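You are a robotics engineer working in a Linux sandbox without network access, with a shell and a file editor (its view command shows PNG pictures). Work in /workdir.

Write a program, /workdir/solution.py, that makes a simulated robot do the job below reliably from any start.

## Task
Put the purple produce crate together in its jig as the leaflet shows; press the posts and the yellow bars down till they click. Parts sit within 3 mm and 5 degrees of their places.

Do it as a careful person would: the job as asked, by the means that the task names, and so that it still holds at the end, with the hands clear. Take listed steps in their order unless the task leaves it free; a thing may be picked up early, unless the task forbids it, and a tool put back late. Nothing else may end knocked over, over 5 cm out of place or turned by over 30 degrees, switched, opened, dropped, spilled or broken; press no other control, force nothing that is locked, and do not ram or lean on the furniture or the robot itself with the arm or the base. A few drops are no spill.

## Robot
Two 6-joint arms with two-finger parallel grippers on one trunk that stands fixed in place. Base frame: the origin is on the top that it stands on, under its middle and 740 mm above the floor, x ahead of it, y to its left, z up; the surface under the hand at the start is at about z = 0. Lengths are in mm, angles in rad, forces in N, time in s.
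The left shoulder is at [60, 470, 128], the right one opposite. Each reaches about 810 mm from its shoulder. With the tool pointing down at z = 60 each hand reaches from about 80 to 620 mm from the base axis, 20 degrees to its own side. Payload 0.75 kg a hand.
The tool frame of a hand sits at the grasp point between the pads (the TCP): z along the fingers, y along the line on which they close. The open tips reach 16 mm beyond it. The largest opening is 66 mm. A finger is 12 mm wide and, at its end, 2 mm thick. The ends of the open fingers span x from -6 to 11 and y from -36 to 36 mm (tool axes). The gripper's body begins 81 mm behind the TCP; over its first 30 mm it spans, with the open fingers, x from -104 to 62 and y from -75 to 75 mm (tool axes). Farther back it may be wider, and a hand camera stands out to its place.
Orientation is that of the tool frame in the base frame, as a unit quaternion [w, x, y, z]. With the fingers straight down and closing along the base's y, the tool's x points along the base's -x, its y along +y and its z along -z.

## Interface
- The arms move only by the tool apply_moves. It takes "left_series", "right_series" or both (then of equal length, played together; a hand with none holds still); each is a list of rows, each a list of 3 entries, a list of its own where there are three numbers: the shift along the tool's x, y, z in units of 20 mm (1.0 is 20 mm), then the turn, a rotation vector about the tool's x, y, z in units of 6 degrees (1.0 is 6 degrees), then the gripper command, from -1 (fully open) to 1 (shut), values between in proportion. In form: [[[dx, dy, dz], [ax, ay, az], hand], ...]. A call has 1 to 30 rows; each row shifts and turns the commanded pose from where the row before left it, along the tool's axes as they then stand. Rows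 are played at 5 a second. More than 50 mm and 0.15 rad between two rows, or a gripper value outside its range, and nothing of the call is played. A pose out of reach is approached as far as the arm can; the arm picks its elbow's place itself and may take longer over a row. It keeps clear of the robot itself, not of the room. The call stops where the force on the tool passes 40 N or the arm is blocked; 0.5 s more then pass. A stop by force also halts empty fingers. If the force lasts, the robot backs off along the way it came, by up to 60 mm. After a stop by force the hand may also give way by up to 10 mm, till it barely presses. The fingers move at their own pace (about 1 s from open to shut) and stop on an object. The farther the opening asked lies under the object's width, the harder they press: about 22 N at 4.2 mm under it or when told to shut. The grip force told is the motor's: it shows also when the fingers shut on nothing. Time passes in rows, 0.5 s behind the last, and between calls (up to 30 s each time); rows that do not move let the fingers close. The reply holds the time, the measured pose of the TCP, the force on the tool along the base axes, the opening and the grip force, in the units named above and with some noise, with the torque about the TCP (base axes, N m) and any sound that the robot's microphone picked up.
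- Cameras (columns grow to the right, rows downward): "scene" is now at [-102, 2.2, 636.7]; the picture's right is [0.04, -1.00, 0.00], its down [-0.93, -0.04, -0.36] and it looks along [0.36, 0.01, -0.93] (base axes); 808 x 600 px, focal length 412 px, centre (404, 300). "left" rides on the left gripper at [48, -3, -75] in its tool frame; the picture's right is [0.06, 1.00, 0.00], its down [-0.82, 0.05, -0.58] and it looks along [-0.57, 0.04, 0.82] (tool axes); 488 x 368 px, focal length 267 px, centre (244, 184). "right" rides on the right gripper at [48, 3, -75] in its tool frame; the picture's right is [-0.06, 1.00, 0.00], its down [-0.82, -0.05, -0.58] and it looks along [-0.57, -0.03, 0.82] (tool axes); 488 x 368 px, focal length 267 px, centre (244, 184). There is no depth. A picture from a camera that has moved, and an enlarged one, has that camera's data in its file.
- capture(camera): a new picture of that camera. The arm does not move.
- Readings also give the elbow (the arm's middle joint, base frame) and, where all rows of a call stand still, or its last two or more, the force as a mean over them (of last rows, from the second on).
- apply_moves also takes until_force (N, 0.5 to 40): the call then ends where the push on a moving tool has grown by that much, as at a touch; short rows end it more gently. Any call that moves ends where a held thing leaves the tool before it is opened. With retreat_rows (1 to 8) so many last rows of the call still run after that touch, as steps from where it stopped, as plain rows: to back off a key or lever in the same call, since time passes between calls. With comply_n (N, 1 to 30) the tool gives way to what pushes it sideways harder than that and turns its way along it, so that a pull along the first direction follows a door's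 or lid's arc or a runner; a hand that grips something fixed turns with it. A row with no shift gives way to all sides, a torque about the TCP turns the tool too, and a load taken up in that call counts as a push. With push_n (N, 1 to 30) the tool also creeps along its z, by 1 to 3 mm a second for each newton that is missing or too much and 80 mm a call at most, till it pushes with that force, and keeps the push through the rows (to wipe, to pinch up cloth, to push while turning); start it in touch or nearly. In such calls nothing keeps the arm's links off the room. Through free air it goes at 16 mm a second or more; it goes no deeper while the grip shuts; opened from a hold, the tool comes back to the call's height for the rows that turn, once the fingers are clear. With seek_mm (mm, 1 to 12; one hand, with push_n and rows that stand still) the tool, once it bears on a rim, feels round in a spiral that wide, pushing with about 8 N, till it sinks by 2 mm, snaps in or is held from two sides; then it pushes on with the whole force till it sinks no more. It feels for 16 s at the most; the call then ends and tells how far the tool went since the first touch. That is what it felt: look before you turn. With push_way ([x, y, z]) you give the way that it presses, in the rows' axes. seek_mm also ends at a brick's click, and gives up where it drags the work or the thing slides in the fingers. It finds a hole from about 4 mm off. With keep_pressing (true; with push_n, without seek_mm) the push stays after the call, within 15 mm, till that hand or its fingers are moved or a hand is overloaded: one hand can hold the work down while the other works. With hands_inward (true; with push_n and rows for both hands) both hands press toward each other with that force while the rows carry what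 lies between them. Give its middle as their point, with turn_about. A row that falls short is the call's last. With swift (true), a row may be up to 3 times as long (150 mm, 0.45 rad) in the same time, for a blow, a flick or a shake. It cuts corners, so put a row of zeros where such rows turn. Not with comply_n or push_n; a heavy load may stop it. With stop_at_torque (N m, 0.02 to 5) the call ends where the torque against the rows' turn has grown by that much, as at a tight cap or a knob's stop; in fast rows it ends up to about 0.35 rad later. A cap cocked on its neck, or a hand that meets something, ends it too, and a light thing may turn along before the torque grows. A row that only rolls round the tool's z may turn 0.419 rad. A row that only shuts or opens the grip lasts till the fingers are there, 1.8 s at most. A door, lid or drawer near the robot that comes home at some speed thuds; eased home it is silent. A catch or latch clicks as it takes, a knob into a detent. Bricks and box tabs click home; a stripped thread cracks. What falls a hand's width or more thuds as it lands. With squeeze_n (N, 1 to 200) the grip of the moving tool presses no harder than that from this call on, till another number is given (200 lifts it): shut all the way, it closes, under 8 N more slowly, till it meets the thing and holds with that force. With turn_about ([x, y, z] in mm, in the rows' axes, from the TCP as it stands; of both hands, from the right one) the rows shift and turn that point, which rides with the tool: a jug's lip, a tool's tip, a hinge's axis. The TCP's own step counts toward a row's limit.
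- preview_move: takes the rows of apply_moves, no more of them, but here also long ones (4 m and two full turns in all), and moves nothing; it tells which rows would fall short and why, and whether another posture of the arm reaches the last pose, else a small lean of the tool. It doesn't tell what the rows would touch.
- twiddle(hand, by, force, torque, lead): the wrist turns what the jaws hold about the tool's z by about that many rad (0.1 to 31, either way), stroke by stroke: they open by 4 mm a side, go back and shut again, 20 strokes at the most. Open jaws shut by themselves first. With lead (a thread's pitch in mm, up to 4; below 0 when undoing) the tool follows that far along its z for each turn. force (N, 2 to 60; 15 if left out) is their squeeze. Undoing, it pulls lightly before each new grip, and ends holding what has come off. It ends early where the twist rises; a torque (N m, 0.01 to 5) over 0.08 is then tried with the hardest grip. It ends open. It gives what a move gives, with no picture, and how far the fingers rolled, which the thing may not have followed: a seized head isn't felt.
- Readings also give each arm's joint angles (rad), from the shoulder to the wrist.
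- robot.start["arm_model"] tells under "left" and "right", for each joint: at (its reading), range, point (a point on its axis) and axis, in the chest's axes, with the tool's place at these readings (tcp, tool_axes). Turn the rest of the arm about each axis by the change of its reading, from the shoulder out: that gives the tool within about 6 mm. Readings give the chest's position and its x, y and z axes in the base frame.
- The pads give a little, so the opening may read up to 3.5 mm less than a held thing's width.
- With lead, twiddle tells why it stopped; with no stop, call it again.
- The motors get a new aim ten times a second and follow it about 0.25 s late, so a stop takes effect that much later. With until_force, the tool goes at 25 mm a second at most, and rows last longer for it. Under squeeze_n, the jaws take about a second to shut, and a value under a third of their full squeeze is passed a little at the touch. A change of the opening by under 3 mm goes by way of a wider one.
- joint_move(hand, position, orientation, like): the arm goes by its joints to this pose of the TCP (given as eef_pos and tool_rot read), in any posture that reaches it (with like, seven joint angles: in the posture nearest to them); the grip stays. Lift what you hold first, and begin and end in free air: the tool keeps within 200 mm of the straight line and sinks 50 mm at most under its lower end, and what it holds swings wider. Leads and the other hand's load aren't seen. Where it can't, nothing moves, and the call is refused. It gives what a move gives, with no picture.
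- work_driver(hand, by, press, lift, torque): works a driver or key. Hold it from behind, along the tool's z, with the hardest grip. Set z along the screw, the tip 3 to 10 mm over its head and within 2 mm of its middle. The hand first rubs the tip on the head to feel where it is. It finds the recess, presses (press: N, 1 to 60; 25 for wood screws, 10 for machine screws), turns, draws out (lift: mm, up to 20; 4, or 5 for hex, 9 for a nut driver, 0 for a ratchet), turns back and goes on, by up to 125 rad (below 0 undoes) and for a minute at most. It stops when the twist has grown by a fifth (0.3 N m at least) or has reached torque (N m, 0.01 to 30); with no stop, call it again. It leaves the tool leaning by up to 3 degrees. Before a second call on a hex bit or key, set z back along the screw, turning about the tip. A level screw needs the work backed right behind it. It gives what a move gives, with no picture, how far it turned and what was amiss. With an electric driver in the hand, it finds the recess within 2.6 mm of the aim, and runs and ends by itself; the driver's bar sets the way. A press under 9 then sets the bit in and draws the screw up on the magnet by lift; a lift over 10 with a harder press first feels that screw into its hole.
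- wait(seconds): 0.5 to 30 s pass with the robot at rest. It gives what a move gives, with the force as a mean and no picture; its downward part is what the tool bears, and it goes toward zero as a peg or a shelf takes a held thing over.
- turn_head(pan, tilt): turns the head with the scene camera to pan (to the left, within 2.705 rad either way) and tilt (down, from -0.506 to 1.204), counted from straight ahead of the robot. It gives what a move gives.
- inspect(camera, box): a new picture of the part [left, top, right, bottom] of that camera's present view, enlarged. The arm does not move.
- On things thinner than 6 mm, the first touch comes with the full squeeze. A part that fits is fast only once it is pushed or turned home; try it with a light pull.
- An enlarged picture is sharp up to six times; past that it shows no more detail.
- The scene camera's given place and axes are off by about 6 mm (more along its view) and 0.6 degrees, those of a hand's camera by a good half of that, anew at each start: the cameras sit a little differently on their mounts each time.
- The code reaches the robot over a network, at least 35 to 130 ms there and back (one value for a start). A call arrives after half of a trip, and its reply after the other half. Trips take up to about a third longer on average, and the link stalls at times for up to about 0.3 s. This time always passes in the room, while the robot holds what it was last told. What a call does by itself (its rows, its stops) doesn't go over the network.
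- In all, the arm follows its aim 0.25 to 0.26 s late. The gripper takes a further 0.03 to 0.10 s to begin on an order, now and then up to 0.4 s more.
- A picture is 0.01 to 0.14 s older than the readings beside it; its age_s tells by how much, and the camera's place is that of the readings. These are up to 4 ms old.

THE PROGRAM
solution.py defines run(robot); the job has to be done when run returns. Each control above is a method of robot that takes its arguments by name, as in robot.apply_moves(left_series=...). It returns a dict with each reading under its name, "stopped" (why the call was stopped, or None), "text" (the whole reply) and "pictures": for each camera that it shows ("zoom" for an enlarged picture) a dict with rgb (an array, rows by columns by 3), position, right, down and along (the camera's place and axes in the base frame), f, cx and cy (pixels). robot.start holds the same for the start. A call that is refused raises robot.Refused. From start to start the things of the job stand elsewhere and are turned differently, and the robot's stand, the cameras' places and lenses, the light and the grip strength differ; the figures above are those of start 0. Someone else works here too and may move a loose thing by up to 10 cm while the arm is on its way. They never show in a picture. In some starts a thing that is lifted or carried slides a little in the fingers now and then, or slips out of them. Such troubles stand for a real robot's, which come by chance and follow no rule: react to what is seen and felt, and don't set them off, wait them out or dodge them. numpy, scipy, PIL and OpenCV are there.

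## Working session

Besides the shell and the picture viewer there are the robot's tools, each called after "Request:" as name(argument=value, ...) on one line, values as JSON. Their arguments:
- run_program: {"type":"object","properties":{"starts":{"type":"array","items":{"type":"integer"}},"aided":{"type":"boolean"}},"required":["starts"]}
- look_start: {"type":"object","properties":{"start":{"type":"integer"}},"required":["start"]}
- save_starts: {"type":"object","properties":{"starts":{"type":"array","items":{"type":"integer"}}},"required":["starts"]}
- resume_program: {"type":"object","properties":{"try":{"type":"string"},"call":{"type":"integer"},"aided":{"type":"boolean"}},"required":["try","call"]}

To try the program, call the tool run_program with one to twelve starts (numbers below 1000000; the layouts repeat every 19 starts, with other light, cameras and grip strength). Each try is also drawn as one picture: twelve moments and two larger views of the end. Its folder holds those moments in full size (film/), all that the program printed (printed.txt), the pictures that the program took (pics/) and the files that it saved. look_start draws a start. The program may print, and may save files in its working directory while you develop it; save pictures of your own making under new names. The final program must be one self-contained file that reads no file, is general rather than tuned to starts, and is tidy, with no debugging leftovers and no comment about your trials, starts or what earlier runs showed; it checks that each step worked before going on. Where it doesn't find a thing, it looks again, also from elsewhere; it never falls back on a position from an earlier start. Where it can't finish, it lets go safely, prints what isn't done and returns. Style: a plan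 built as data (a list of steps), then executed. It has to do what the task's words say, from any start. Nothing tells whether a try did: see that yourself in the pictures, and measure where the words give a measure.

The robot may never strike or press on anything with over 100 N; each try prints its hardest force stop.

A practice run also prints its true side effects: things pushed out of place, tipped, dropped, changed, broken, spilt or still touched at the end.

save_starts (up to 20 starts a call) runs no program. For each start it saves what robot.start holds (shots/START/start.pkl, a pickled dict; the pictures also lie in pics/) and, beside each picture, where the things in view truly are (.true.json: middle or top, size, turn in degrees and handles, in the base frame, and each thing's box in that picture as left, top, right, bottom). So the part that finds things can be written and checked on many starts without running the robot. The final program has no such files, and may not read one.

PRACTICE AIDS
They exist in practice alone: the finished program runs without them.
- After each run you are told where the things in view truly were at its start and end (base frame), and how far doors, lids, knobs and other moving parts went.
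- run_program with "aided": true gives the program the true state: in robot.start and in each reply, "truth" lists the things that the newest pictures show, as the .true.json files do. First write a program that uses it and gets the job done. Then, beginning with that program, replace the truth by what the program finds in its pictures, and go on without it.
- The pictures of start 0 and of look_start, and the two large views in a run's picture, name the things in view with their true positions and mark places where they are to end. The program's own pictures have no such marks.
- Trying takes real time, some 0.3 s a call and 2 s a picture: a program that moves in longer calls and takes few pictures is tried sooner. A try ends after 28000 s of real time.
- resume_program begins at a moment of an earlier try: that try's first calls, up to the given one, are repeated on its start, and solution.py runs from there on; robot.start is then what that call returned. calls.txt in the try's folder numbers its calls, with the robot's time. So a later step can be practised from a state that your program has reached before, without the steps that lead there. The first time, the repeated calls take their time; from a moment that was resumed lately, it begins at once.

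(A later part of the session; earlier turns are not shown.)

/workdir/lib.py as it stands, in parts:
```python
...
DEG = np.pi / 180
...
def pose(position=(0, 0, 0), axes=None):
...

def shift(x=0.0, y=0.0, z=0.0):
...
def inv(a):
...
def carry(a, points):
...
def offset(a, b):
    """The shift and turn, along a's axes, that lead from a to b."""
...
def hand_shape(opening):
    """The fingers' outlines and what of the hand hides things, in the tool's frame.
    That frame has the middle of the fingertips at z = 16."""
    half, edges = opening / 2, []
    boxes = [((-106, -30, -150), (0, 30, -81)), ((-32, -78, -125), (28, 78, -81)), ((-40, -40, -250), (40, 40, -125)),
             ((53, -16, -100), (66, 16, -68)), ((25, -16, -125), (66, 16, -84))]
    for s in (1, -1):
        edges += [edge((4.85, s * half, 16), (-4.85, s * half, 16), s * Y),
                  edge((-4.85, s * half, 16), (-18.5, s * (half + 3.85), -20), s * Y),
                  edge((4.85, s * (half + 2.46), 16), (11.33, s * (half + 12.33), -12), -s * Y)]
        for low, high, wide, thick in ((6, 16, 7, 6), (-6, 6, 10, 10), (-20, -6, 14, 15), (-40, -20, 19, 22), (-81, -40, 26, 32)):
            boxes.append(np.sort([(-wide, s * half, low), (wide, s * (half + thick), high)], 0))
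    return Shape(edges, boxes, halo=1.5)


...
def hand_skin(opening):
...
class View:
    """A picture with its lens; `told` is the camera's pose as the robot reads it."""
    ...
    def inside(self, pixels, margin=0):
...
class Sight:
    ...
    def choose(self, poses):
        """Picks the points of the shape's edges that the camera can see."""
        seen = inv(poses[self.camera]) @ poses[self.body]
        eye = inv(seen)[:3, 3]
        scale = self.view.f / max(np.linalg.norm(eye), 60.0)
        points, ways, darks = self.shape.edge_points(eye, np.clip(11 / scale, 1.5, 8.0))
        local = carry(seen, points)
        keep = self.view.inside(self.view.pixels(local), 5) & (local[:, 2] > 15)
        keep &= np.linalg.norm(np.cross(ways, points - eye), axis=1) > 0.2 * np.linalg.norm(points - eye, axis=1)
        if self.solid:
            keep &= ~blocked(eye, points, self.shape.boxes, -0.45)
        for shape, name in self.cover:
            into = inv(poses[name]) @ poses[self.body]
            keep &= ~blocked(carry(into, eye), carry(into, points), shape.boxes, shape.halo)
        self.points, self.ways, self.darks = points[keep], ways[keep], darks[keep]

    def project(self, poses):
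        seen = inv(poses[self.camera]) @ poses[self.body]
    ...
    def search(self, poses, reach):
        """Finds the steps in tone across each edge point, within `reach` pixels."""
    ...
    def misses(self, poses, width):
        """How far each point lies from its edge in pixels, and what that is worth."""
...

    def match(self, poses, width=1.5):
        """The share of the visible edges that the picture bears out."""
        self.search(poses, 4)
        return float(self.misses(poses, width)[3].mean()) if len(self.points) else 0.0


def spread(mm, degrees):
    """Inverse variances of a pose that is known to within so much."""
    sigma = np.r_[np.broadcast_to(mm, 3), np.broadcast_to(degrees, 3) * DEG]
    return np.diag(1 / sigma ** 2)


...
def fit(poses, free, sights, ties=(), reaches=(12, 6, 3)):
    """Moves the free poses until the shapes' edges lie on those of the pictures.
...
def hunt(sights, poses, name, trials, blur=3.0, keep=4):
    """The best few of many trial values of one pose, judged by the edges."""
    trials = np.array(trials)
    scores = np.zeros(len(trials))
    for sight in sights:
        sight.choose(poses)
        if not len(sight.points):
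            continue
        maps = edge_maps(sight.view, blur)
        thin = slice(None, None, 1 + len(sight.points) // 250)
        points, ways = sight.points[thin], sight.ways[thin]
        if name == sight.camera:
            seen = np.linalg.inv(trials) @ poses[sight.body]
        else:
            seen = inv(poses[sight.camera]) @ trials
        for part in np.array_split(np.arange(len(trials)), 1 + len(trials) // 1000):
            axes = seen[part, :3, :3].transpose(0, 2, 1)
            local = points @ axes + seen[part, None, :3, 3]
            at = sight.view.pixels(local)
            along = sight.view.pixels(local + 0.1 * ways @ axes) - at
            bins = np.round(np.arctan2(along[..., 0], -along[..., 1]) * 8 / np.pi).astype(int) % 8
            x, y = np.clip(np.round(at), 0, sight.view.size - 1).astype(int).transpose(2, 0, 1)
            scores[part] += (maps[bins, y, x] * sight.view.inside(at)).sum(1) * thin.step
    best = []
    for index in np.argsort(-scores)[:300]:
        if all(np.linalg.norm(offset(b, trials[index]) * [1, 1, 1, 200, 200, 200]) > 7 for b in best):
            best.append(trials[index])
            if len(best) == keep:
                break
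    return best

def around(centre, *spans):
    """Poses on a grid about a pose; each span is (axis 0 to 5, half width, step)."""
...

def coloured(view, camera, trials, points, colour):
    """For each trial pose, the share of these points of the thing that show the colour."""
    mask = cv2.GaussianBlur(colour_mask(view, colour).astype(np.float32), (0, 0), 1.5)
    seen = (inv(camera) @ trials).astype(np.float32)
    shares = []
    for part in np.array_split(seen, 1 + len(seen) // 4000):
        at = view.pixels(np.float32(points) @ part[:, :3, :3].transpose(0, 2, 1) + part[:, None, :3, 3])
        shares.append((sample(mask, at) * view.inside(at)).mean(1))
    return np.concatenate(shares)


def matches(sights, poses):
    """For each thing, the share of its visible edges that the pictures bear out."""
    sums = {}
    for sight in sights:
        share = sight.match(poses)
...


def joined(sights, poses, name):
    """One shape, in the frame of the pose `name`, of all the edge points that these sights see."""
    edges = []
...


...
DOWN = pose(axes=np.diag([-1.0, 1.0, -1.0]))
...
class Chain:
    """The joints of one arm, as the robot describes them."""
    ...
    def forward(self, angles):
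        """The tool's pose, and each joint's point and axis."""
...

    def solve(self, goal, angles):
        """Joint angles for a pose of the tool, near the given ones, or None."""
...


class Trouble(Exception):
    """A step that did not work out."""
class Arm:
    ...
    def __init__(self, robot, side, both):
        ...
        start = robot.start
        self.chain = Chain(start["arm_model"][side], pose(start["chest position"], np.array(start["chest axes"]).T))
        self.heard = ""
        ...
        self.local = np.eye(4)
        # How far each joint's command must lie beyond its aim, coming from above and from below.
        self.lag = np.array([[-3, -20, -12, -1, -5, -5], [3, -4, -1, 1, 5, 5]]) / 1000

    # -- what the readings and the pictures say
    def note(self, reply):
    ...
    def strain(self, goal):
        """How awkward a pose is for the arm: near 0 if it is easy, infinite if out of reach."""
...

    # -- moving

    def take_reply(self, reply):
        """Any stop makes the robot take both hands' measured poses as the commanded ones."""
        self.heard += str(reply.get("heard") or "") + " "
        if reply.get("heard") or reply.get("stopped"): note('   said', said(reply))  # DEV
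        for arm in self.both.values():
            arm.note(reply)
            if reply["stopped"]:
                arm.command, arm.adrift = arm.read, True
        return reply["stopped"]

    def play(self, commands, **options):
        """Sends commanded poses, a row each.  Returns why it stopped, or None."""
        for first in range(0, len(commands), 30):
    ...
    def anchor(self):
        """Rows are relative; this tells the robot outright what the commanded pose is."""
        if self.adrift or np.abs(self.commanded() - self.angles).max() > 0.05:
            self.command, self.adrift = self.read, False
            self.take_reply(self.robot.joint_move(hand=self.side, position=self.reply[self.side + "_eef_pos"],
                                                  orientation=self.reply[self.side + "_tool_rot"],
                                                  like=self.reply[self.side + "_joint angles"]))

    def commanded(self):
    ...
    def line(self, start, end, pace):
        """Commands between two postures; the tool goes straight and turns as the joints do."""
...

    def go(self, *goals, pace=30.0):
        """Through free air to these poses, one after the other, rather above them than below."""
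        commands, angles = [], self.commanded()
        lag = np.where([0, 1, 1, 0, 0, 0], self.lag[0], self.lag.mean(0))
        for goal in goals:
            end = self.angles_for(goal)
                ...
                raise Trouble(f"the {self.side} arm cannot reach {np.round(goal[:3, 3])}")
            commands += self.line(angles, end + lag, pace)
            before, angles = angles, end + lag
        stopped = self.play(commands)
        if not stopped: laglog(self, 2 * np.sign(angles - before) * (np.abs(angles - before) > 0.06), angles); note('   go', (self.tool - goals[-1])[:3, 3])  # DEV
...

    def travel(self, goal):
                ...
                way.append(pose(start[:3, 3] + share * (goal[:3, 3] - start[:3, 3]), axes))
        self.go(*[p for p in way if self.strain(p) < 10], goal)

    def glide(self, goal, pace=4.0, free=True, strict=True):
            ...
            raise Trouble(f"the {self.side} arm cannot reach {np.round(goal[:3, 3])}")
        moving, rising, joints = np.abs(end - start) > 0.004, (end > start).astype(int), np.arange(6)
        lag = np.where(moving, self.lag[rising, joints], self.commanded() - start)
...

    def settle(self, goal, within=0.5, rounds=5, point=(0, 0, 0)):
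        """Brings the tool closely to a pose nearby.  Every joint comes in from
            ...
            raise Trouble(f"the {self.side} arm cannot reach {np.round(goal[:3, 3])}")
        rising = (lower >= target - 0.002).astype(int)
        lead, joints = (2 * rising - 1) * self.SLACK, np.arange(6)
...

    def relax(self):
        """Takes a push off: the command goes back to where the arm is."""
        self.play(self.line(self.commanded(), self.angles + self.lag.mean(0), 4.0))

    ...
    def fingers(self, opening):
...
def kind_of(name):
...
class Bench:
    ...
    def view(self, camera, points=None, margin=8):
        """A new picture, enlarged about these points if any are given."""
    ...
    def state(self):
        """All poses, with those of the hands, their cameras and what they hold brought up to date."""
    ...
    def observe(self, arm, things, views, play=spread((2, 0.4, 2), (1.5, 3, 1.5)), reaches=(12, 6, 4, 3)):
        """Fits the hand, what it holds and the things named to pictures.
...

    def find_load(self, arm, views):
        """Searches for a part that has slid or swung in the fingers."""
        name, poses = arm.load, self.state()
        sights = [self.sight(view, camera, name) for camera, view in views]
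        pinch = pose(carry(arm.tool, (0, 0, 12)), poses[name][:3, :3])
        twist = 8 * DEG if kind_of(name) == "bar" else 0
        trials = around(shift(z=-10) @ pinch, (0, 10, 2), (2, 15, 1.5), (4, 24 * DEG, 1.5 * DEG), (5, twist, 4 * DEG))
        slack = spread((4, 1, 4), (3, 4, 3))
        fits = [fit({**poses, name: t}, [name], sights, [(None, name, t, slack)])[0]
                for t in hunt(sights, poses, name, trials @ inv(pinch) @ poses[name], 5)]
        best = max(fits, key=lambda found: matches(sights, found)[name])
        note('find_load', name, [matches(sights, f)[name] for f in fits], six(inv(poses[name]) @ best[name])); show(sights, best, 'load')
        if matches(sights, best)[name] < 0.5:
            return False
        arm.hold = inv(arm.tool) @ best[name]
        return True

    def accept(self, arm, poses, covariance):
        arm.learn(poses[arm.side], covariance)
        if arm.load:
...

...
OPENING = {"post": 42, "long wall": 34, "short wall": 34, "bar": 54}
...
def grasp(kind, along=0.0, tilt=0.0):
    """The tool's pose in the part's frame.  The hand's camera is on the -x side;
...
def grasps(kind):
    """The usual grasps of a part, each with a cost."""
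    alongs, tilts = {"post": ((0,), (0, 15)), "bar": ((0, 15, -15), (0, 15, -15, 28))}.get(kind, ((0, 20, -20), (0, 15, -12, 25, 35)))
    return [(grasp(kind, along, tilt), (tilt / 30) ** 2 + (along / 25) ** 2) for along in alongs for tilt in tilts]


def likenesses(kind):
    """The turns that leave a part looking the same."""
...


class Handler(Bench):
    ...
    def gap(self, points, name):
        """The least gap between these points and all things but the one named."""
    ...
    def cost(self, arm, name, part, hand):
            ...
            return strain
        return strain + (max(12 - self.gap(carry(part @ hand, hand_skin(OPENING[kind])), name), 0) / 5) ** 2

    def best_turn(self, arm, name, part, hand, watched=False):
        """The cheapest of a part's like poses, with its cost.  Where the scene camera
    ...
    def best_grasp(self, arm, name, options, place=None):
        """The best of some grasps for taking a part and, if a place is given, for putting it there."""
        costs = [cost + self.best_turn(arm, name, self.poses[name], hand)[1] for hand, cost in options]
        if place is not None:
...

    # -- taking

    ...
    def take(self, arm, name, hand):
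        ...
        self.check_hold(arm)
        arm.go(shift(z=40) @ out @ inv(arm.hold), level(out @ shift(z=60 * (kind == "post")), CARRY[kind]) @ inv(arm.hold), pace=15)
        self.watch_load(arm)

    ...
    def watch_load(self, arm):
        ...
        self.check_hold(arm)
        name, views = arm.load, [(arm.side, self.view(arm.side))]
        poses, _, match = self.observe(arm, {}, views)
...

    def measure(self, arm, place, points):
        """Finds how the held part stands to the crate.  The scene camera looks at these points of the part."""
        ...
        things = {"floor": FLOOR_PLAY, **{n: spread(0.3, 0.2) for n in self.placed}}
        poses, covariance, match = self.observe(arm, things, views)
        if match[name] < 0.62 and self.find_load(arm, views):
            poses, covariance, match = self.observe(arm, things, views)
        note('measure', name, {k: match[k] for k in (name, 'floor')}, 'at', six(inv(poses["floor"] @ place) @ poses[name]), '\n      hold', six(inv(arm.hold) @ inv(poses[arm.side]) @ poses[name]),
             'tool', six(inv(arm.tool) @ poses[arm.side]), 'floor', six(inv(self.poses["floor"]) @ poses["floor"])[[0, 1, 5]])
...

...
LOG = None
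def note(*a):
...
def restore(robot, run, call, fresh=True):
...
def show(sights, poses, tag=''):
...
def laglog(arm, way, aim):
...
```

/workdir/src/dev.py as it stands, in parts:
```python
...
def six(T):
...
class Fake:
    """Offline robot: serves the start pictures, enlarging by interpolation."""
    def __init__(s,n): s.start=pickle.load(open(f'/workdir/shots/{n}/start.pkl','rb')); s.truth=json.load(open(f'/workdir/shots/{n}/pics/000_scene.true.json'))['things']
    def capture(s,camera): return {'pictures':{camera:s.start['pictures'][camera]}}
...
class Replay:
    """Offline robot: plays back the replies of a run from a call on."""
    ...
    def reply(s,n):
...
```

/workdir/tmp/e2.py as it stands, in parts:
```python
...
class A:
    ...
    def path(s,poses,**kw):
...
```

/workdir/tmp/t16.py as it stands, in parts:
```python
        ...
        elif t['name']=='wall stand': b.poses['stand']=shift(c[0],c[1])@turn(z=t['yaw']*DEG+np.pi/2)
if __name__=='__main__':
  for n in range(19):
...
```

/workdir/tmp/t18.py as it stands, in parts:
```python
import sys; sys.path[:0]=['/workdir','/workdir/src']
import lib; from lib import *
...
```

```bash
cd /workdir; cat > tmp/l2.py <<'E'
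import sys; sys.path[:0]=['/workdir','/workdir/src']
from lib import *
import dev, glob
st=dev.Fake(0).start
ch={s:Chain(st['arm_model'][n],pose(st['chest position'],np.array(st['chest axes']).T)) for s,n in ((1,'left'),(-1,'right'))}
for f in sorted(glob.glob('/workdir/runs/015*/lag.txt')):
    d=np.loadtxt(f,ndmin=2)
    for sg in (1,-1):
        e=d[d[:,0]==sg]; out=[]
        G=[]
        for q in e[:,2:8]:
            T,P,A=ch[sg].forward(q); c=carry(T,(-10,0,-120))
            masses=[((P[1]+P[2])/2,0.8,1),((P[2]+P[4])/2,0.9,2),(c,1.0,5)]
            G.append([sum(m*np.cross(p-P[j],-Z)@A[j] for p,m,k in masses if k>=j)/100 for j in range(6)])
        G=np.array(G)
        for j in range(6):
            w=np.sign(e[:,8+j]); ok=w!=0; y=1000*e[ok,14+j]; g=G[ok,j]; w=w[ok]
            A=np.column_stack([np.ones_like(g),w,g,w*np.abs(g)]) if j in(1,2,3,4) else np.column_stack([np.ones_like(g),w])
            W=np.ones(len(y))
            for _ in range(5):
                c=np.linalg.lstsq(A*W[:,None],y*W,rcond=None)[0]; r=y-A@c; W=1/np.sqrt(1+(r/5)**2)
            c0=[np.median(y[w==s]) for s in (-1,1)]; r0=y-np.where(w<0,c0[0],c0[1])
            out.append(f"{np.round(c,1)} {1.48*np.median(np.abs(r)):.1f}/{1.48*np.median(np.abs(r0)):.1f}")
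        print(f[-10:-8],sg,' | '.join(out).replace('  ',' ').replace('[ ','['))
print(G.mean(0),G.std(0))
E
python3 tmp/l2.py
```

```text
20 1 [-2.9 6.8] 2.9/3.0 | [-2.1 3.2 -2.3 1.1] 2.8/6.3 | [14.9 -7.4 -6.  3.7] 3.6/4.1 | [0.8 -1.1 -9. 17.5] 3.2/3.3 | [1.4 1.4 -0.9 4.6] 4.3/4.5 | [-0.9 5.6] 3.9/4.1
20 -1 [-0.  5.2] 2.4/2.5 | [-0.2 2.9 -2.1 1.2] 4.1/4.5 | [7.6 6.1 -4.6 0.6] 4.3/5.0 | [0.5  1.6 -15.1  2.6] 1.5/2.6 | [1.3 2.3 -5.3 2.1] 4.4/4.3 | [0.7 5.7] 3.9/3.8
26 1 [-1.  6.6] 4.0/4.2 | [-4.  3.6 -2.3 1.1] 5.7/8.2 | [7.1 2. -3.1 1.6] 6.1/6.7 | [-0.9  2.7 -11.9 -0.7] 2.4/2.9 | [0.3  1.6 -16.1 10.3] 3.6/4.2 | [0.8 4.1] 4.3/4.0
26 -1 [1.4 4.4] 2.6/2.4 | [0.8 5.9 -2.1 0.6] 2.9/5.2 | [4.3 -6.7 -3.9 4. ] 3.8/4.4 | [1.4  0.6 -14.7  4.5] 1.5/1.9 | [1.7  2.3 -15.8  5.2] 3.5/4.4 | [0.5 5.6] 3.7/3.8
28 1 [7.7 3. ] 8.6/7.8 | [6.3 6.1 -3.3 0.8] 4.2/9.3 | [18.1 -1.2 -4.2 1.5] 9.2/9.5 | [-16.2 -4.7 54.2 36.1] 15.3/5.9 | [-5.8 -0.9 -3.5 21.4] 7.3/7.9 | [4.4 4.1] 4.7/4.6
28 -1 [-2.  7.2] 3.8/3.8 | [0.5 3. -2.4 1. ] 2.6/3.8 | [16.5 -2.1 -6.1 2.8] 4.7/5.4 | [-1.  2.4 -12.4  0.2] 2.6/3.3 | [0.3  2.7 -16.8 -2.7] 4.0/4.7 | [-0.7 6.4] 5.2/5.1
29 1 [0.2 3. ] 2.8/2.3 | [6.  9.2 -2.8 0.2] 1.9/4.0 | [11.3 -88.5 -5.4 22.1] 3.7/4.0 | [-6.5 -6.5 65.6 65.6] 1.8/1.8 | [3.2 0.7 -2.8 -2.9] 3.3/3.3 | [-2.4 7.7] 4.0/3.8
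29 -1 [-0.5 4.2] 2.3/2.3 | [0.8 2.5 -2.6 1.3] 2.2/4.1 | [-11.5  0.7  0.3  1.8] 3.5/3.9 | [1.5 -0.7 -0.8 18.7] 1.5/2.0 | [2.  4.3 -15.8 -25.1] 3.5/3.9 | [-2.3 5. ] 4.5/4.1
35 1 [0.7 6.1] 3.1/3.2 | [-2.5 2.9 -1.9 1.3] 2.8/5.1 | [-0. -2.1 -3.3 2.5] 5.3/5.2 | [-0.5 1.8 -2.7 2.6] 1.7/1.7 | [4.5  1.8 -26.6  5.1] 4.8/5.5 | [-0.1 5.4] 3.8/3.9
35 -1 [-2.3 7. ] 2.2/2.2 | [1.7 3.3 -2.7 1.1] 2.4/4.1 | [13.4 -1. -5.4 2. ] 2.6/3.5 | [0.8  1.4 -15.3  9.1] 2.0/2.2 | [0.7 1.8 -9.6 -5.7] 3.6/3.8 | [-0.5 5.9] 3.5/3.7
37 1 [-0.7 3.8] 3.8/3.7 | [2.9 5.6 -2.5 0.9] 3.4/8.1 | [4.9 -14.3 -3.6  5.4] 4.0/4.1 | [0.2  1.2 -13.1 11.2] 2.3/3.2 | [-0.5  2.6 -13.8 -0.8] 4.9/4.9 | [-1.8 4.5] 4.0/3.9
37 -1 [-0.3 4.2] 2.3/2.0 | [-0.6 4.7 -2.2 0.8] 3.6/5.0 | [1.4 4.6 -2.7 0.9] 3.6/3.2 | [-0.6  2.5 -16.1 -0.6] 2.2/2.8 | [1.  2.8 -10.  -3.5] 3.6/3.4 | [-0.6 5.6] 4.4/4.6
[ 0.    4.4   4.11 -0.    0.02  0.  ] [0.   2.2  0.39 0.1  0.12 0.  ]
numpy/_core/fromnumeric.py:3860: RuntimeWarning: Mean of empty slice.
  return _methods._mean(a, axis=axis, dtype=dtype,
numpy/_core/_methods.py:144: RuntimeWarning: invalid value encountered in scalar divide
  ret = ret.dtype.type(ret / rcount)
```

```bash
cd /workdir; cat > tmp/txt.py <<'E'
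import sys,re,collections; sys.path[:0]=['/workdir','/workdir/src']
import dev, lib
for run in sys.argv[1:]:
    r=dev.Replay(run.split('/')[-1]); C=collections.defaultdict(list)
    for c,(name,k,x) in r.log.items():
        for l in x['text'].split('\n'):
            if any(l.startswith(w) for w in ('left_','right_','chest','head pan','time:','stops so far','heard: snap')) or not l.strip(): continue
            C[name+': '+re.sub(r'-?\d+\.?\d*','#',l)[:170]].append(c)
    print('==',run)
    for k,v in C.items(): print('  ',len(v),v[:6],k)
E
python3 tmp/txt.py runs/015_start28 runs/015_start26
```

```text
== runs/015_start28
   147 [2, 15, 17, 19, 21, 23] apply_moves: left joints allow a turn about the tool's z of: [#, #]
   138 [4, 24, 26, 28, 30, 32] apply_moves: right joints allow a turn about the tool's z of: [#, #]
   84 [5, 8, 10, 12, 18, 20] capture: taken
   54 [6, 7, 9, 11, 13, 14] inspect: # times; it has an f, cx and cy of its own
   2 [78, 129] apply_moves: the left tool went since the first touch: [#, #, #]
   2 [78, 129] apply_moves: stopped in row # (left hand): it sank and bears again, or is held from two sides; the commanded pose is now the measured one
   2 [158, 185] apply_moves: the right tool went since the first touch: [#, #, #]
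   2 [158, 185] apply_moves: stopped in row # (right hand): it sank and bears again, or is held from two sides; the commanded pose is now the measured one
== runs/015_start26
   139 [2, 15, 17, 19, 21, 23] apply_moves: left joints allow a turn about the tool's z of: [#, #]
   132 [4, 24, 26, 28, 30, 32] apply_moves: right joints allow a turn about the tool's z of: [#, #]
   84 [5, 8, 10, 12, 18, 20] capture: taken
   54 [6, 7, 9, 11, 13, 14] inspect: # times; it has an f, cx and cy of its own
   2 [75, 125] apply_moves: the left tool went since the first touch: [#, #, #]
   2 [75, 125] apply_moves: stopped in row # (left hand): it sank and bears again, or is held from two sides; the commanded pose is now the measured one
   2 [152, 179] apply_moves: the right tool went since the first touch: [#, #, #]
   2 [152, 179] apply_moves: stopped in row # (right hand): it sank and bears again, or is held from two sides; the commanded pose is now the measured one
```

```bash
cd /workdir; python3 - <<'E'
import numpy as np
np.set_printoptions(precision=2,suppress=True,linewidth=170)
d=np.loadtxt('runs/015_start28/lag.txt'); e=d[d[:,0]==1]
print(np.round(1000*e[::4,17]).astype(int)); print(np.round(1000*e[::4,14]).astype(int))
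E
grep -E '^\[(19[0-9]|20[0-9]|21[0-4]) ' runs/015_start28/log.txt | cut -c1-190; grep -E '^(19|20|21)[0-9] .*joint' runs/015_start28/calls.txt
```

```text
[  1   2   0   4   2   0  -2   1   1  -2   7 -12 -29 -19 -25 -22 -28 -20 -22 -25 -14 -23 -33 -26 -22 -26]
[  4 -11   7  -1   5   3   1  -3   5  -9   6  18  17  12   8   5  21  10  12  18  15  10  21  14  18  18]
[190 317s]    go [-5.12  1.68  0.49]
[191 317s] inspect post 1 {'post 1': 0.78, 'floor': 0.85} [ 0.25 -0.2  -0.37  0.13  0.25 -0.51]
[191 317s] == checkpoint done 3
[191 317s] #### STEP 4 the far long wall
[193 317s] find_holder stand [0.77, 0.35, 0.77, 0.37, 0.77, 0.36, 0.77, 0.36] [ 78.62 284.89  -0.06  -0.     0.01   6.  ]
[193 317s] best_grasp left long wall 2 [42.87, 39.92, 39.58, 41.69, 49.18, 41.97, 37.67, 41.98, 33.25, 32.0, 41.22, 42.37, 37.58, 58.14, 64.42]
[193 317s] best_grasp right long wall 2 [inf, inf, inf]
[195 331s]    go [-0.88 -0.24  5.18]
[196 332s]    go [-2.45 -0.6   6.38]
[197 332s] aim_at long wall 2 {'long wall 1': 0.77, 'long wall 2': 0.95, 'short wall 1': 0.85, 'short wall 2': 0.76} tool [ 1.78 -0.04 -0.34  0.29  0.03 -0.04] part [-0.04 -0.09 -0.01  0.14 
[198 334s]    glide [0.2  0.12 1.12] [-0.06 -0.3  -0.85] [8 1 1 8 0 1] [-3.3  -3.53 -2.62 -1.7   4.47 -5.08] [-0.2  0.4  2.6]
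[199 336s]    glide [ 1.84  2.65 -3.15] [-0.52 -0.05 -0.07] [1 1 1 8 0 1] [ 7.84  0.9   8.99  6.27 -6.75  6.63] [ 0.6 -3.4 10.8]
[200 336s] aim_at long wall 2 {'long wall 1': 0.77, 'long wall 2': 0.93, 'short wall 1': 0.0, 'short wall 2': 0.76} tool [-0.03 -0.41 -0.01 -0.11 -0.09 -0.08] part [ 0.    0.01 -0.01 -0.02  
[201 338s]    settle [ 1.34  2.98 -3.5 ] [-0.68 -0.32 -0.05] [1 1 1 0 0 1] [ 9.28  6.8  14.05  6.2  -8.1  10.93]
[202 340s]    settle [ 0.44  2.16 -4.35] [-0.54 -0.31 -0.12] [1 1 1 0 0 1] [  6.19  11.11  23.49   6.67 -15.43  11.34]
[203 342s]    settle [ 0.23  2.63 -4.27] [-0.81 -0.95 -0.3 ] [1 1 1 0 0 1] [  9.22  23.24  27.19   7.19 -12.52  15.12]
[204 343s] gripped long wall 2 9.1 miss [-1.49 -0.53 -2.08  0.09 -1.04 -0.49]
[204 343s] way_out [-0. 10.  0.  0.  0.  0.]
[205 346s]    glide [-0.12  1.28 -6.04] [-0.98 -1.48 -0.18] [8 0 0 8 1 0] [  5.25  -0.44   3.67 -10.35  -1.17   0.81] [-0.8 -0.1 -5.2]
[206 347s]    glide [-2.56 -1.3  -0.81] [ 0.37 -0.97  0.04] [0 1 0 0 0 0] [-2.03 16.68 -0.68 -9.28 -6.96  1.57] [ 2.2  4.5 -1.6]
[207 350s]    go [1.45 1.78 0.02]
[208 350s] watch long wall 2 {'long wall 2': 0.89} 9.1 hold [-0.    0.   -0.34 -0.06  0.04  0.16]
[208 350s] == checkpoint in hand
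[210 360s]    go [ 3.79  0.4  -2.65]
[211 360s]    go [ 3.99  0.3  -2.65]
[213 360s] find_load long wall 2 [0.85, 0.84, 0.85, 0.49] [ 5.21  0.12 -3.51  0.21 -3.69 -0.1 ]
[213 360s] measure long wall 2 {'long wall 2': 0.9, 'floor': 0.72} at [ 5.08 -2.08 21.25  1.98 -3.43  0.28] 
[214 364s]    settle [-10.46  -0.02   8.47] [-0.98 -0.81 -1.78] [1 1 1 1 0 0] [ 19.23  -5.86  10.46 -21.94 -10.07   5.12]
194 324.8 s joint_move
```

```bash
cd /workdir; python3 - <<'E'
p='/workdir/src/d_arm.py'; s=open(p).read()
def rep(a,b):
    global s
    assert a in s, a
    s=s.replace(a,b)
rep('''        # How far each joint's command must lie beyond its aim, coming from above and from below.
        self.lag = np.array([[-3, -20, -12, -1, -5, -5], [3, -4, -1, 1, 5, 5]]) / 1000
''','''        self.trim = np.zeros((2, 6))  # what this arm's joints add to the usual lag, falling and rising
''')
rep('''    def solve(self, goal, angles):''','''    def weights(self, angles):
        """The arm's weight about each joint, roughly, in N m."""
        tool, points, axes = self.forward(angles)
        masses = (((points[1] + points[2]) / 2, 0.8, 1), ((points[2] + points[4]) / 2, 0.9, 2), (carry(tool, (-10, 0, -120)), 1.0, 5))
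        return np.array([sum(kg * np.cross(Z, at - points[j]) @ axes[j] for at, kg, last in masses if last >= j) / 100 for j in range(6)])

    def solve(self, goal, angles):''')
rep('''    # -- moving
''','''    # -- moving

    def lag(self, angles, way):
        """How far each joint's command must lie beyond its aim, for sag and friction, coming this way (-1 to 1)."""
        weight = self.chain.weights(angles)
        sag = -weight * (0, 2.3, 2.4, 13, 12, 0)
        friction = (5.5, 3.7, 2.5, 2, 2.5, 5.5) + 1.05 * np.abs(weight)
        return (sag + way * friction) / 1000 + (self.trim[0] * (1 - way) + self.trim[1] * (1 + way)) / 2

    def adapt(self, target, way, share):
        """Takes a share of what the joints missed their target by into their lag."""
        self.trim[(way > 0).astype(int), np.arange(6)] += share * np.abs(way) * np.clip(target - self.angles, -0.012, 0.012)
        self.trim = np.clip(self.trim, -0.015, 0.015)
''')
rep('''        if self.adrift or np.abs(self.commanded() - self.angles).max() > 0.05:
            self.command, self.adrift = self.read, False
            self.take_reply(self.robot.joint_move(hand=self.side, position=self.reply[self.side + "_eef_pos"],
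                                                  orientation=self.reply[self.side + "_tool_rot"],
                                                  like=self.reply[self.side + "_joint angles"]))
''','''        lag = self.commanded() - self.angles
        if self.adrift or np.any(lag < self.lag(self.angles, -1) - 0.012) or np.any(lag > self.lag(self.angles, 1) + 0.012):
            note('   anchor', self.side, self.adrift, 1000 * lag)
            command = self.read
            try:
                self.take_reply(self.robot.joint_move(hand=self.side, position=self.reply[self.side + "_eef_pos"],
                                                      orientation=self.reply[self.side + "_tool_rot"],
                                                      like=self.reply[self.side + "_joint angles"]))
            except self.robot.Refused:
                note('REFUSED anchor')
                return
            self.command, self.adrift = command, False
''')
rep('''        lag = np.where([0, 1, 1, 0, 0, 0], self.lag[0], self.lag.mean(0))
''','')
rep('''            commands += self.line(angles, end + lag, pace)
            before, angles = angles, end + lag
''','''            end += self.lag(end, np.array([0, -1, -1, 0, 0, 0]) if high else np.clip((end - angles) / 0.03, -1, 1))
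            commands += self.line(angles, end, pace)
            before = angles  # DEV
            angles = end
''')
rep('''    def go(self, *goals, pace=30.0):
        """Through free air to these poses, one after the other, rather above them than below."""''','''    def go(self, *goals, pace=30.0, high=False):
        """Through free air to these poses, one after the other; if `high`, rather above them than below."""''')
rep("self.go(*[p for p in way if self.strain(p) < 10], goal)","self.go(*[p for p in way if self.strain(p) < 10], goal, high=True)")
a=s.index("        moving, rising, joints = np.abs(end - start)"); b=s.index("    def settle(")
s=s[:a]+'''        way = np.sign(end - start) * (np.abs(end - start) > 0.004)
        first, last = (at + np.where(way, self.lag(at, way), self.commanded() - start) for at in (start, end))
        stopped = self.play([self.chain.forward(first)[0]] + self.line(first, last, pace))
        miss = offset(goal, self.tool); note('   glide', miss[:3], miss[3:] / DEG, way.astype(int), 1000 * (last - self.angles), self.force)  # DEV
        if free and not stopped: laglog(self, way, last)  # DEV
        if stopped and strict:
            raise Trouble(stopped)
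        if free and not stopped:
            self.adapt(end, way, 0.25)

'''+s[b:]
a=s.index("        rising = (lower >= target"); b=s.index("    def relax(")
s=s[:a]+'''        way = np.where(lower >= target - 0.002, 1, -1)
        lead = way * self.SLACK
        for count in range(rounds):
            aim = target + self.lag(target, way)
            back = self.line(self.commanded(), aim - 1.2 * lead, 15.0)
            stopped = self.play(back + [self.chain.forward(aim - share * lead)[0] for share in (1.2, 0.6, 0.25, 0.08, 0, 0)])
            miss = offset(goal @ shift(*point), self.tool @ shift(*point))
            laglog(self, way, aim); note('   settle', miss[:3], miss[3:] / DEG, way, 1000 * (aim - self.angles), self.force)  # DEV
            if stopped or np.linalg.norm(miss[:3]) > 9:
                raise Trouble(f"something is in the {self.side} hand's way")
            self.adapt(target, way, (0.55, 0.45, 0.4)[min(count, 2)])
            if np.linalg.norm(miss[:3] * (1, 1, 0.4)) < within and np.linalg.norm(miss[3:]) < within * DEG:
                break

'''+s[b:]
rep("self.angles + self.lag.mean(0), 4.0)","self.angles + self.lag(self.angles, 0), 4.0)")
open(p,'w').write(s)

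p='/workdir/src/c_fit.py'; s=open(p).read()
rep('''        self.points, self.ways, self.darks = points[keep], ways[keep], darks[keep]
''','''        self.points, self.ways, self.darks = points[keep], ways[keep], darks[keep]
        self.runs = np.eye(3)[np.abs(self.ways).argmax(1)]  # the axis along which each point's edge runs
''')
a=s.index("    def match(self, poses"); b=s.index("def spread(")
s=s[:a]+'''    def tally(self, poses):
        """For the edges along each axis: how many points the picture bears out, and how many are in view."""
        self.search(poses, 4)
        worth = self.misses(poses, 1.5)[3] if len(self.points) else np.zeros(0)
        return np.array([worth @ self.runs, self.runs.sum(0)])

    def match(self, poses):
        return matches([self], poses)[self.body]


def fair_shares(counts):
    """Weights by which a few short edges across count as much as many long ones along."""
    return np.minimum(counts, 30) / np.maximum(counts, 1)


def matches(sights, poses):
    """For each thing, the share of its visible edges that the pictures bear out."""
    sums = {}
    for sight in sights:
        sums[sight.body] = sums.get(sight.body, 0) + sight.tally(poses)
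    return {name: good @ fair_shares(counts) / max(counts @ fair_shares(counts), 10) for name, (good, counts) in sums.items()}


'''+s[b:]
a=s.index("def matches(sights, poses):",s.index("def coloured")); b=s.index("def joined(")
s=s[:a]+s[b:]
rep('''        thin = slice(None, None, 1 + len(sight.points) // 250)
        points, ways = sight.points[thin], sight.ways[thin]
''','''        thin = np.concatenate([index[::1 + len(index) // 100] for index in map(np.flatnonzero, sight.runs.T)])
        points, ways, shares = sight.points[thin], sight.ways[thin], sight.runs[thin] @ fair_shares(sight.runs[thin].sum(0))
''')
rep("(maps[bins, y, x] * sight.view.inside(at)).sum(1) * thin.step","(maps[bins, y, x] * sight.view.inside(at)) @ shares")
open(p,'w').write(s)

p='/workdir/src/e_eyes.py'; s=open(p).read()
a=s.index("    def find_load("); b=s.index("    def accept(")
s=s[:a]+'''    def find_load(self, arm, views):
        """Searches for where a part has slid or swung to in the fingers.  Returns how well it matches there."""
        name, poses = arm.load, self.state()
        sights = [self.sight(view, camera, name) for camera, view in views]
        pinch = pose(carry(arm.tool, (0, 0, 12)), poses[name][:3, :3])
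        if kind_of(name) == "post":
            trials = around(shift(z=-18) @ pinch, (0, 6, 1.5), (2, 30, 1), (4, 14 * DEG, DEG))
        else:
            trials = around(shift(z=-8) @ pinch, (0, 10, 2), (2, 13, 1.5), (4, 24 * DEG, 1.5 * DEG), (5, 4 * DEG, 4 * DEG))
        starts = [poses[name]] + hunt(sights, poses, name, trials @ inv(pinch) @ poses[name], 5, 5)
        fits = [fit({**poses, name: t}, [name], sights, [(None, name, t, spread((3, 0.7, 3), (2, 3, 2)))], (8, 5, 3))[0] for t in starts]
        scores = np.array([matches(sights, found)[name] for found in fits])
        best = int(np.argmax(scores + 0.03 * (np.arange(len(fits)) == 0)))
        note('find_load' if best else 'hold', name, list(scores), six(inv(poses[name]) @ fits[best][name])); best and show(sights, fits[best], 'load')
        if scores[best] > 0.45:
            arm.hold = inv(arm.tool) @ fits[best][name]
        return scores[best]

'''+s[b:]
open(p,'w').write(s)

p='/workdir/src/f_skills.py'; s=open(p).read()
a=s.index("    alongs, tilts = "); b=s.index("def likenesses")
s=s[:a]+'''    far = {"post": 0, "short wall": 45}.get(kind, 60)
    tilts = (0, 15) if kind == "post" else (0, 8, -8, 16, -16, 26, -26, 36, 45)
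    return [(grasp(kind, along, tilt), (tilt / 30) ** 2 + (along / 25) ** 2) for along in range(-far, far + 1, 15) for tilt in tilts]


'''+s[b:]
rep('''        return strain + (max(12 - self.gap(carry(part @ hand, hand_skin(OPENING[kind])), name), 0) / 5) ** 2
''','''        gap = self.gap(carry(part @ hand, hand_skin(OPENING[kind])), name)
        return strain + (max(12 - gap, 0) / 5) ** 2 + 3 * max(4 - gap, 0)
''')
a=s.index("        costs = [cost + self.best_turn("); b=s.index("    # -- taking")
s=s[:a]+'''        best, least = options[0][0], np.inf
        for hand, cost in sorted(options, key=lambda option: option[1]):
            for part in [self.poses[name]] + ([] if place is None else [self.poses["floor"] @ place]):
                if cost < least:
                    cost += self.best_turn(arm, name, part, hand)[1]
            if cost < least:
                best, least = hand, cost
        note('best_grasp', arm.side, name, least, six(best @ shift(z=16) @ DOWN))
        return best, least

'''+s[b:]
a=s.index("        name, views = arm.load, [(arm.side"); b=s.index("    def measure(")
s=s[:a]+'''        if self.find_load(arm, [(arm.side, self.view(arm.side))]) < 0.45:
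            raise Trouble(f"{arm.load} is not seen in the hand")

'''+s[b:]
rep('''        poses, covariance, match = self.observe(arm, things, views)
        if match[name] < 0.62 and self.find_load(arm, views):
            poses, covariance, match = self.observe(arm, things, views)
''','''        self.find_load(arm, views[:1])
        poses, covariance, match = self.observe(arm, things, views)
''')
rep("CARRY[kind]) @ inv(arm.hold), pace=15)","CARRY[kind]) @ inv(arm.hold), pace=15, high=True)")
open(p,'w').write(s)
p='/workdir/src/b_shapes.py'; s=open(p).read()
rep("((-106, -30, -150), (0, 30, -81))","((-110, -30, -150), (0, 30, -81))")
open(p,'w').write(s)
E
./build.sh; cat tmp/t11.py | head -30; cat > tmp/t19.py <<'E'
"""find_load on the pictures of earlier runs"""
import sys,time,re; sys.path[:0]=['/workdir','/workdir/src']
import lib; from lib import *
import dev
def at(run,ck,calls):
    r=dev.Replay(run,ck); b=restore(r,run,ck,False); lib.LOG.offline=True
    arm=[a for a in b.arms.values() if a.load][0]
    for c in calls:
        k=max(x for x in r.log if x<c and 'left_eef_pos' in r.log[x][2])
        for a in b.arms.values(): a.note(r.log[k][2])
        v=View(r.reply(c)['pictures'][arm.side]); h=arm.hold.copy(); t=time.time(); lib.LOG.calls=c
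        b.find_load(arm,[(arm.side,v)]); arm.hold=h
if __name__=='__main__':
    import glob
    for run in sys.argv[1:]:
        L=open(f'/workdir/runs/{run}/log.txt').read().split('\n'); print(run)
        for i,l in enumerate(L):
            if 'checkpoint in hand' in l:
                ck=int(l[1:].split()[0]); m=[x for x in L[i:] if ' measure ' in x][0]
                at(run,ck,[int(m[1:].split()[0])-1])
E
python3 tmp/t19.py 015_start29 015_start28 015_start35 | cut -c1-150
```

```text
import sys,time; sys.path[:0]=['/workdir','/workdir/src']
import lib
from lib import *; from dev import *
if len(sys.argv)>3: lib.note=lambda *a:None
for s in range(int(sys.argv[1]),int(sys.argv[2])):
    r=Fake(s); b=Bench(r); t=time.time()
    ok=[b.find_floor(),b.find_holder('block'),b.find_holder('stand'),b.find_bars(['bar 1','bar 2'])]
    f=[x for x in r.truth if x['name']=='crate floor'][0]; W=shift(*f['centre'][:2],24)@inv(b.poses['floor'])
    err=[]
    for n in KIT:
        if n in b.poses:
            c=carry(W@b.poses[n],(0,0,{'post':61,'bar':10}.get(kind_of(n),47)))
            err.append(min(np.linalg.norm(c-x['centre']) for x in r.truth if kind_of(n).split()[0] in x['name']))
    print(s,ok,np.round(err,1),round(time.time()-t),flush=True)
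015_start29
[72 0s] hold post 2 [0.57, 0.57, 0.6, 0.54, 0.57, 0.54] [-1.19  0.25 -1.56  0.49  0.5  -0.54]
[122 0s] hold post 1 [0.75, 0.72, 0.64, 0.64, 0.61, 0.58] [-0.52 -0.32  0.25 -0.16  0.16 -0.09]
[149 0s] hold post 3 [0.8, 0.8, 0.8, 0.7, 0.59, 0.75] [-0.3  -0.23  0.03 -0.23  0.12  0.19]
[175 0s] find_load post 4 [0.56, 0.83, 0.65, 0.75, 0.58, 0.67] [ -0.93   0.13 -22.31   0.16   0.2   -0.39]
[192 0s] find_load post 4 [0.57, 0.85, 0.75, 0.81, 0.59, 0.68] [ -1.43  -0.45 -21.36  -0.22   1.04  -0.4 ]
[207 0s] find_load post 4 [0.62, 0.85, 0.78, 0.79, 0.63, 0.68] [ -1.36  -0.5  -16.33  -0.15   1.09  -0.73]
015_start28
[73 0s] hold post 2 [0.72, 0.71, 0.58, 0.64, 0.64, 0.68] [-0.06 -0.07 -0.13 -0.06  0.09 -0.11]
[125 0s] hold post 3 [0.79, 0.77, 0.77, 0.61, 0.66, 0.55] [-0.39 -0.24  0.13 -0.11  0.12 -0.2 ]
[153 0s] hold post 4 [0.82, 0.82, 0.69, 0.61, 0.7, 0.58] [-0.31 -0.09  0.2  -0.06  0.07 -0.13]
[180 0s] hold post 1 [0.82, 0.81, 0.71, 0.69, 0.65, 0.64] [-0.62  0.04  0.31  0.06  0.24 -0.23]
[212 0s] hold long wall 2 [0.95, 0.93, 0.93, 0.91, 0.79, 0.9] [ 0.   -0.   -0.38  0.02 -0.12 -0.01]
[247 0s] find_load long wall 1 [0.85, 0.88, 0.76, 0.82, 0.83, 0.74] [ 7.86  0.01  0.4   0.05 -1.97 -0.06]
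[280 0s] hold short wall 2 [0.93, 0.75, 0.83, 0.4, 0.88, 0.64] [-0.28 -0.01  0.03  0.08  0.51 -0.12]
[329 0s] find_load short wall 1 [0.7, 0.7, 0.69, 0.7, 0.8, 0.69] [ 7.73 -0.05 -2.    0.03 -5.73  0.44]
[389 0s] hold bar 1 [0.73, 0.73, 0.74, 0.7, 0.7, 0.6] [ 0.56 -0.05 -0.47 -0.09  0.05  0.06]
[419 0s] hold bar 2 [0.78, 0.76, 0.73, 0.7, 0.71, 0.75] [ 0.41  0.05 -0.41  0.01  0.12 -0.12]
015_start35
[70 0s] hold post 3 [0.84, 0.83, 0.78, 0.7, 0.6, 0.57] [-0.13  0.05  0.03  0.06  0.06 -0.16]
[123 0s] hold post 4 [0.88, 0.88, 0.74, 0.68, 0.63, 0.57] [-0.51 -0.26 -1.38 -0.16 -0.01  0.07]
[153 0s] hold post 1 [0.86, 0.86, 0.85, 0.83, 0.72, 0.64] [-0.2   0.01 -0.16 -0.02  0.16  0.1 ]
[178 0s] find_load post 2 [0.81, 0.84, 0.71, 0.74, 0.74, 0.7] [-0.2  -0.58 -0.02 -0.38  0.1  -0.35]
[206 0s] find_load long wall 2 [0.9, 1.0, 0.58, 0.9, 1.0, 1.0] [-1.97 -0.02 -0.49 -0.04 -0.01  0.03]
[239 0s] find_load long wall 1 [0.61, 0.69, 0.6, 0.76, 0.8, 0.79] [ 7.87 -0.02 -1.99 -0.05  0.07 -0.22]
[273 0s] find_load short wall 2 [0.7, 0.7, 0.8, 0.6, 0.7, 0.59] [ 9.89  0.2  -3.46 -0.2  -0.    0.  ]
[320 0s] find_load short wall 1 [0.81, 0.53, 0.6, 0.94, 0.95, 0.93] [ 3.75 -0.04 -0.66 -0.   -1.44  0.09]
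[377 0s] hold bar 1 [0.84, 0.85, 0.69, 0.7, 0.8, 0.83] [ 0.35  0.03 -0.16  0.16 -0.04  0.02]
[405 0s] hold bar 2 [0.8, 0.78, 0.63, 0.7, 0.62, 0.52] [ 0.06  0.07 -0.27 -0.42 -0.25 -0.18]
```

```bash
cd /workdir; ls; ls src tmp runs; wc -l src/*.py; cat build.sh; cat tmp/whole.py
```

```text
build.sh
lib.py
pics
runs
shots
solution.py
src
start0
tmp
runs:
002_start0
003_start0
004_start0
004_start4
005_start0
006_start0
007_start0
008_start0
009_start0
009_start18
010_start0
011_start0
012_start0
013_start0
014_start1
014_start11
014_start16
014_start19
015_start20
015_start26
015_start28
015_start29
015_start35
015_start37

src:
a_geom.py
b_shapes.py
c_fit.py
d_arm.py
dev.py
e_eyes.py
f_skills.py
g_fit.py
harness.py

tmp:
a.png
all0.png
all1.png
all2.png
b.png
c.png
cal_004_start0.pkl
cal_004_start4.pkl
cam0.npy
e10.py
e2.py
e2b.py
e3.py
e4.py
e5.py
e6.py
e7.py
e8.py
e9.py
ev.sh
l1.py
l2.py
o1.txt
o2.txt
pv.py
show
shp.py
src_v1
t1.py
t10.py
t11.py
t12.py
t13.py
t14.py
t15.py
t16.py
t17.py
t18.py
t19.py
t2.py
t3.py
t4.py
t5.py
t6.py
t7.py
t8.py
t9.py
tile.py
txt.py
whole.py
   75 src/a_geom.py
  167 src/b_shapes.py
  308 src/c_fit.py
  311 src/d_arm.py
   70 src/dev.py
  244 src/e_eyes.py
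  233 src/f_skills.py
  216 src/g_fit.py
   70 src/harness.py
 1694 total
#!/bin/bash
cd /workdir; cat src/[a-z]_*.py src/harness.py > lib.py
if [ -n "$1" ]; then cat lib.py "$@" > solution.py; fi
def go_on(b, first=0):
    for i,(label,kind,place) in list(enumerate(PLAN))[first:]:
        for attempt in range(3):
            try:
                note('#### STEP',i,label); b.fit_part(kind,place); checkpoint(b,f'done {i}'); break
            except Trouble as t:
                note('TROUBLE',label,t); print(label,t)
                for c in ('scene','left','right'): b.view(c)
                try: b.recover()
                except Trouble as t: note('TROUBLE in recover',t)
                checkpoint(b,f'recovered {i}'); b.view('scene')
        else:
            note('GAVE UP'); return
    note('FINISHED')
def run(robot):
    b=Fitter(Logged(robot))
    try:
        b.prepare(); checkpoint(b,'prepared'); go_on(b)
    except Exception: note('CRASH',traceback.format_exc())
```

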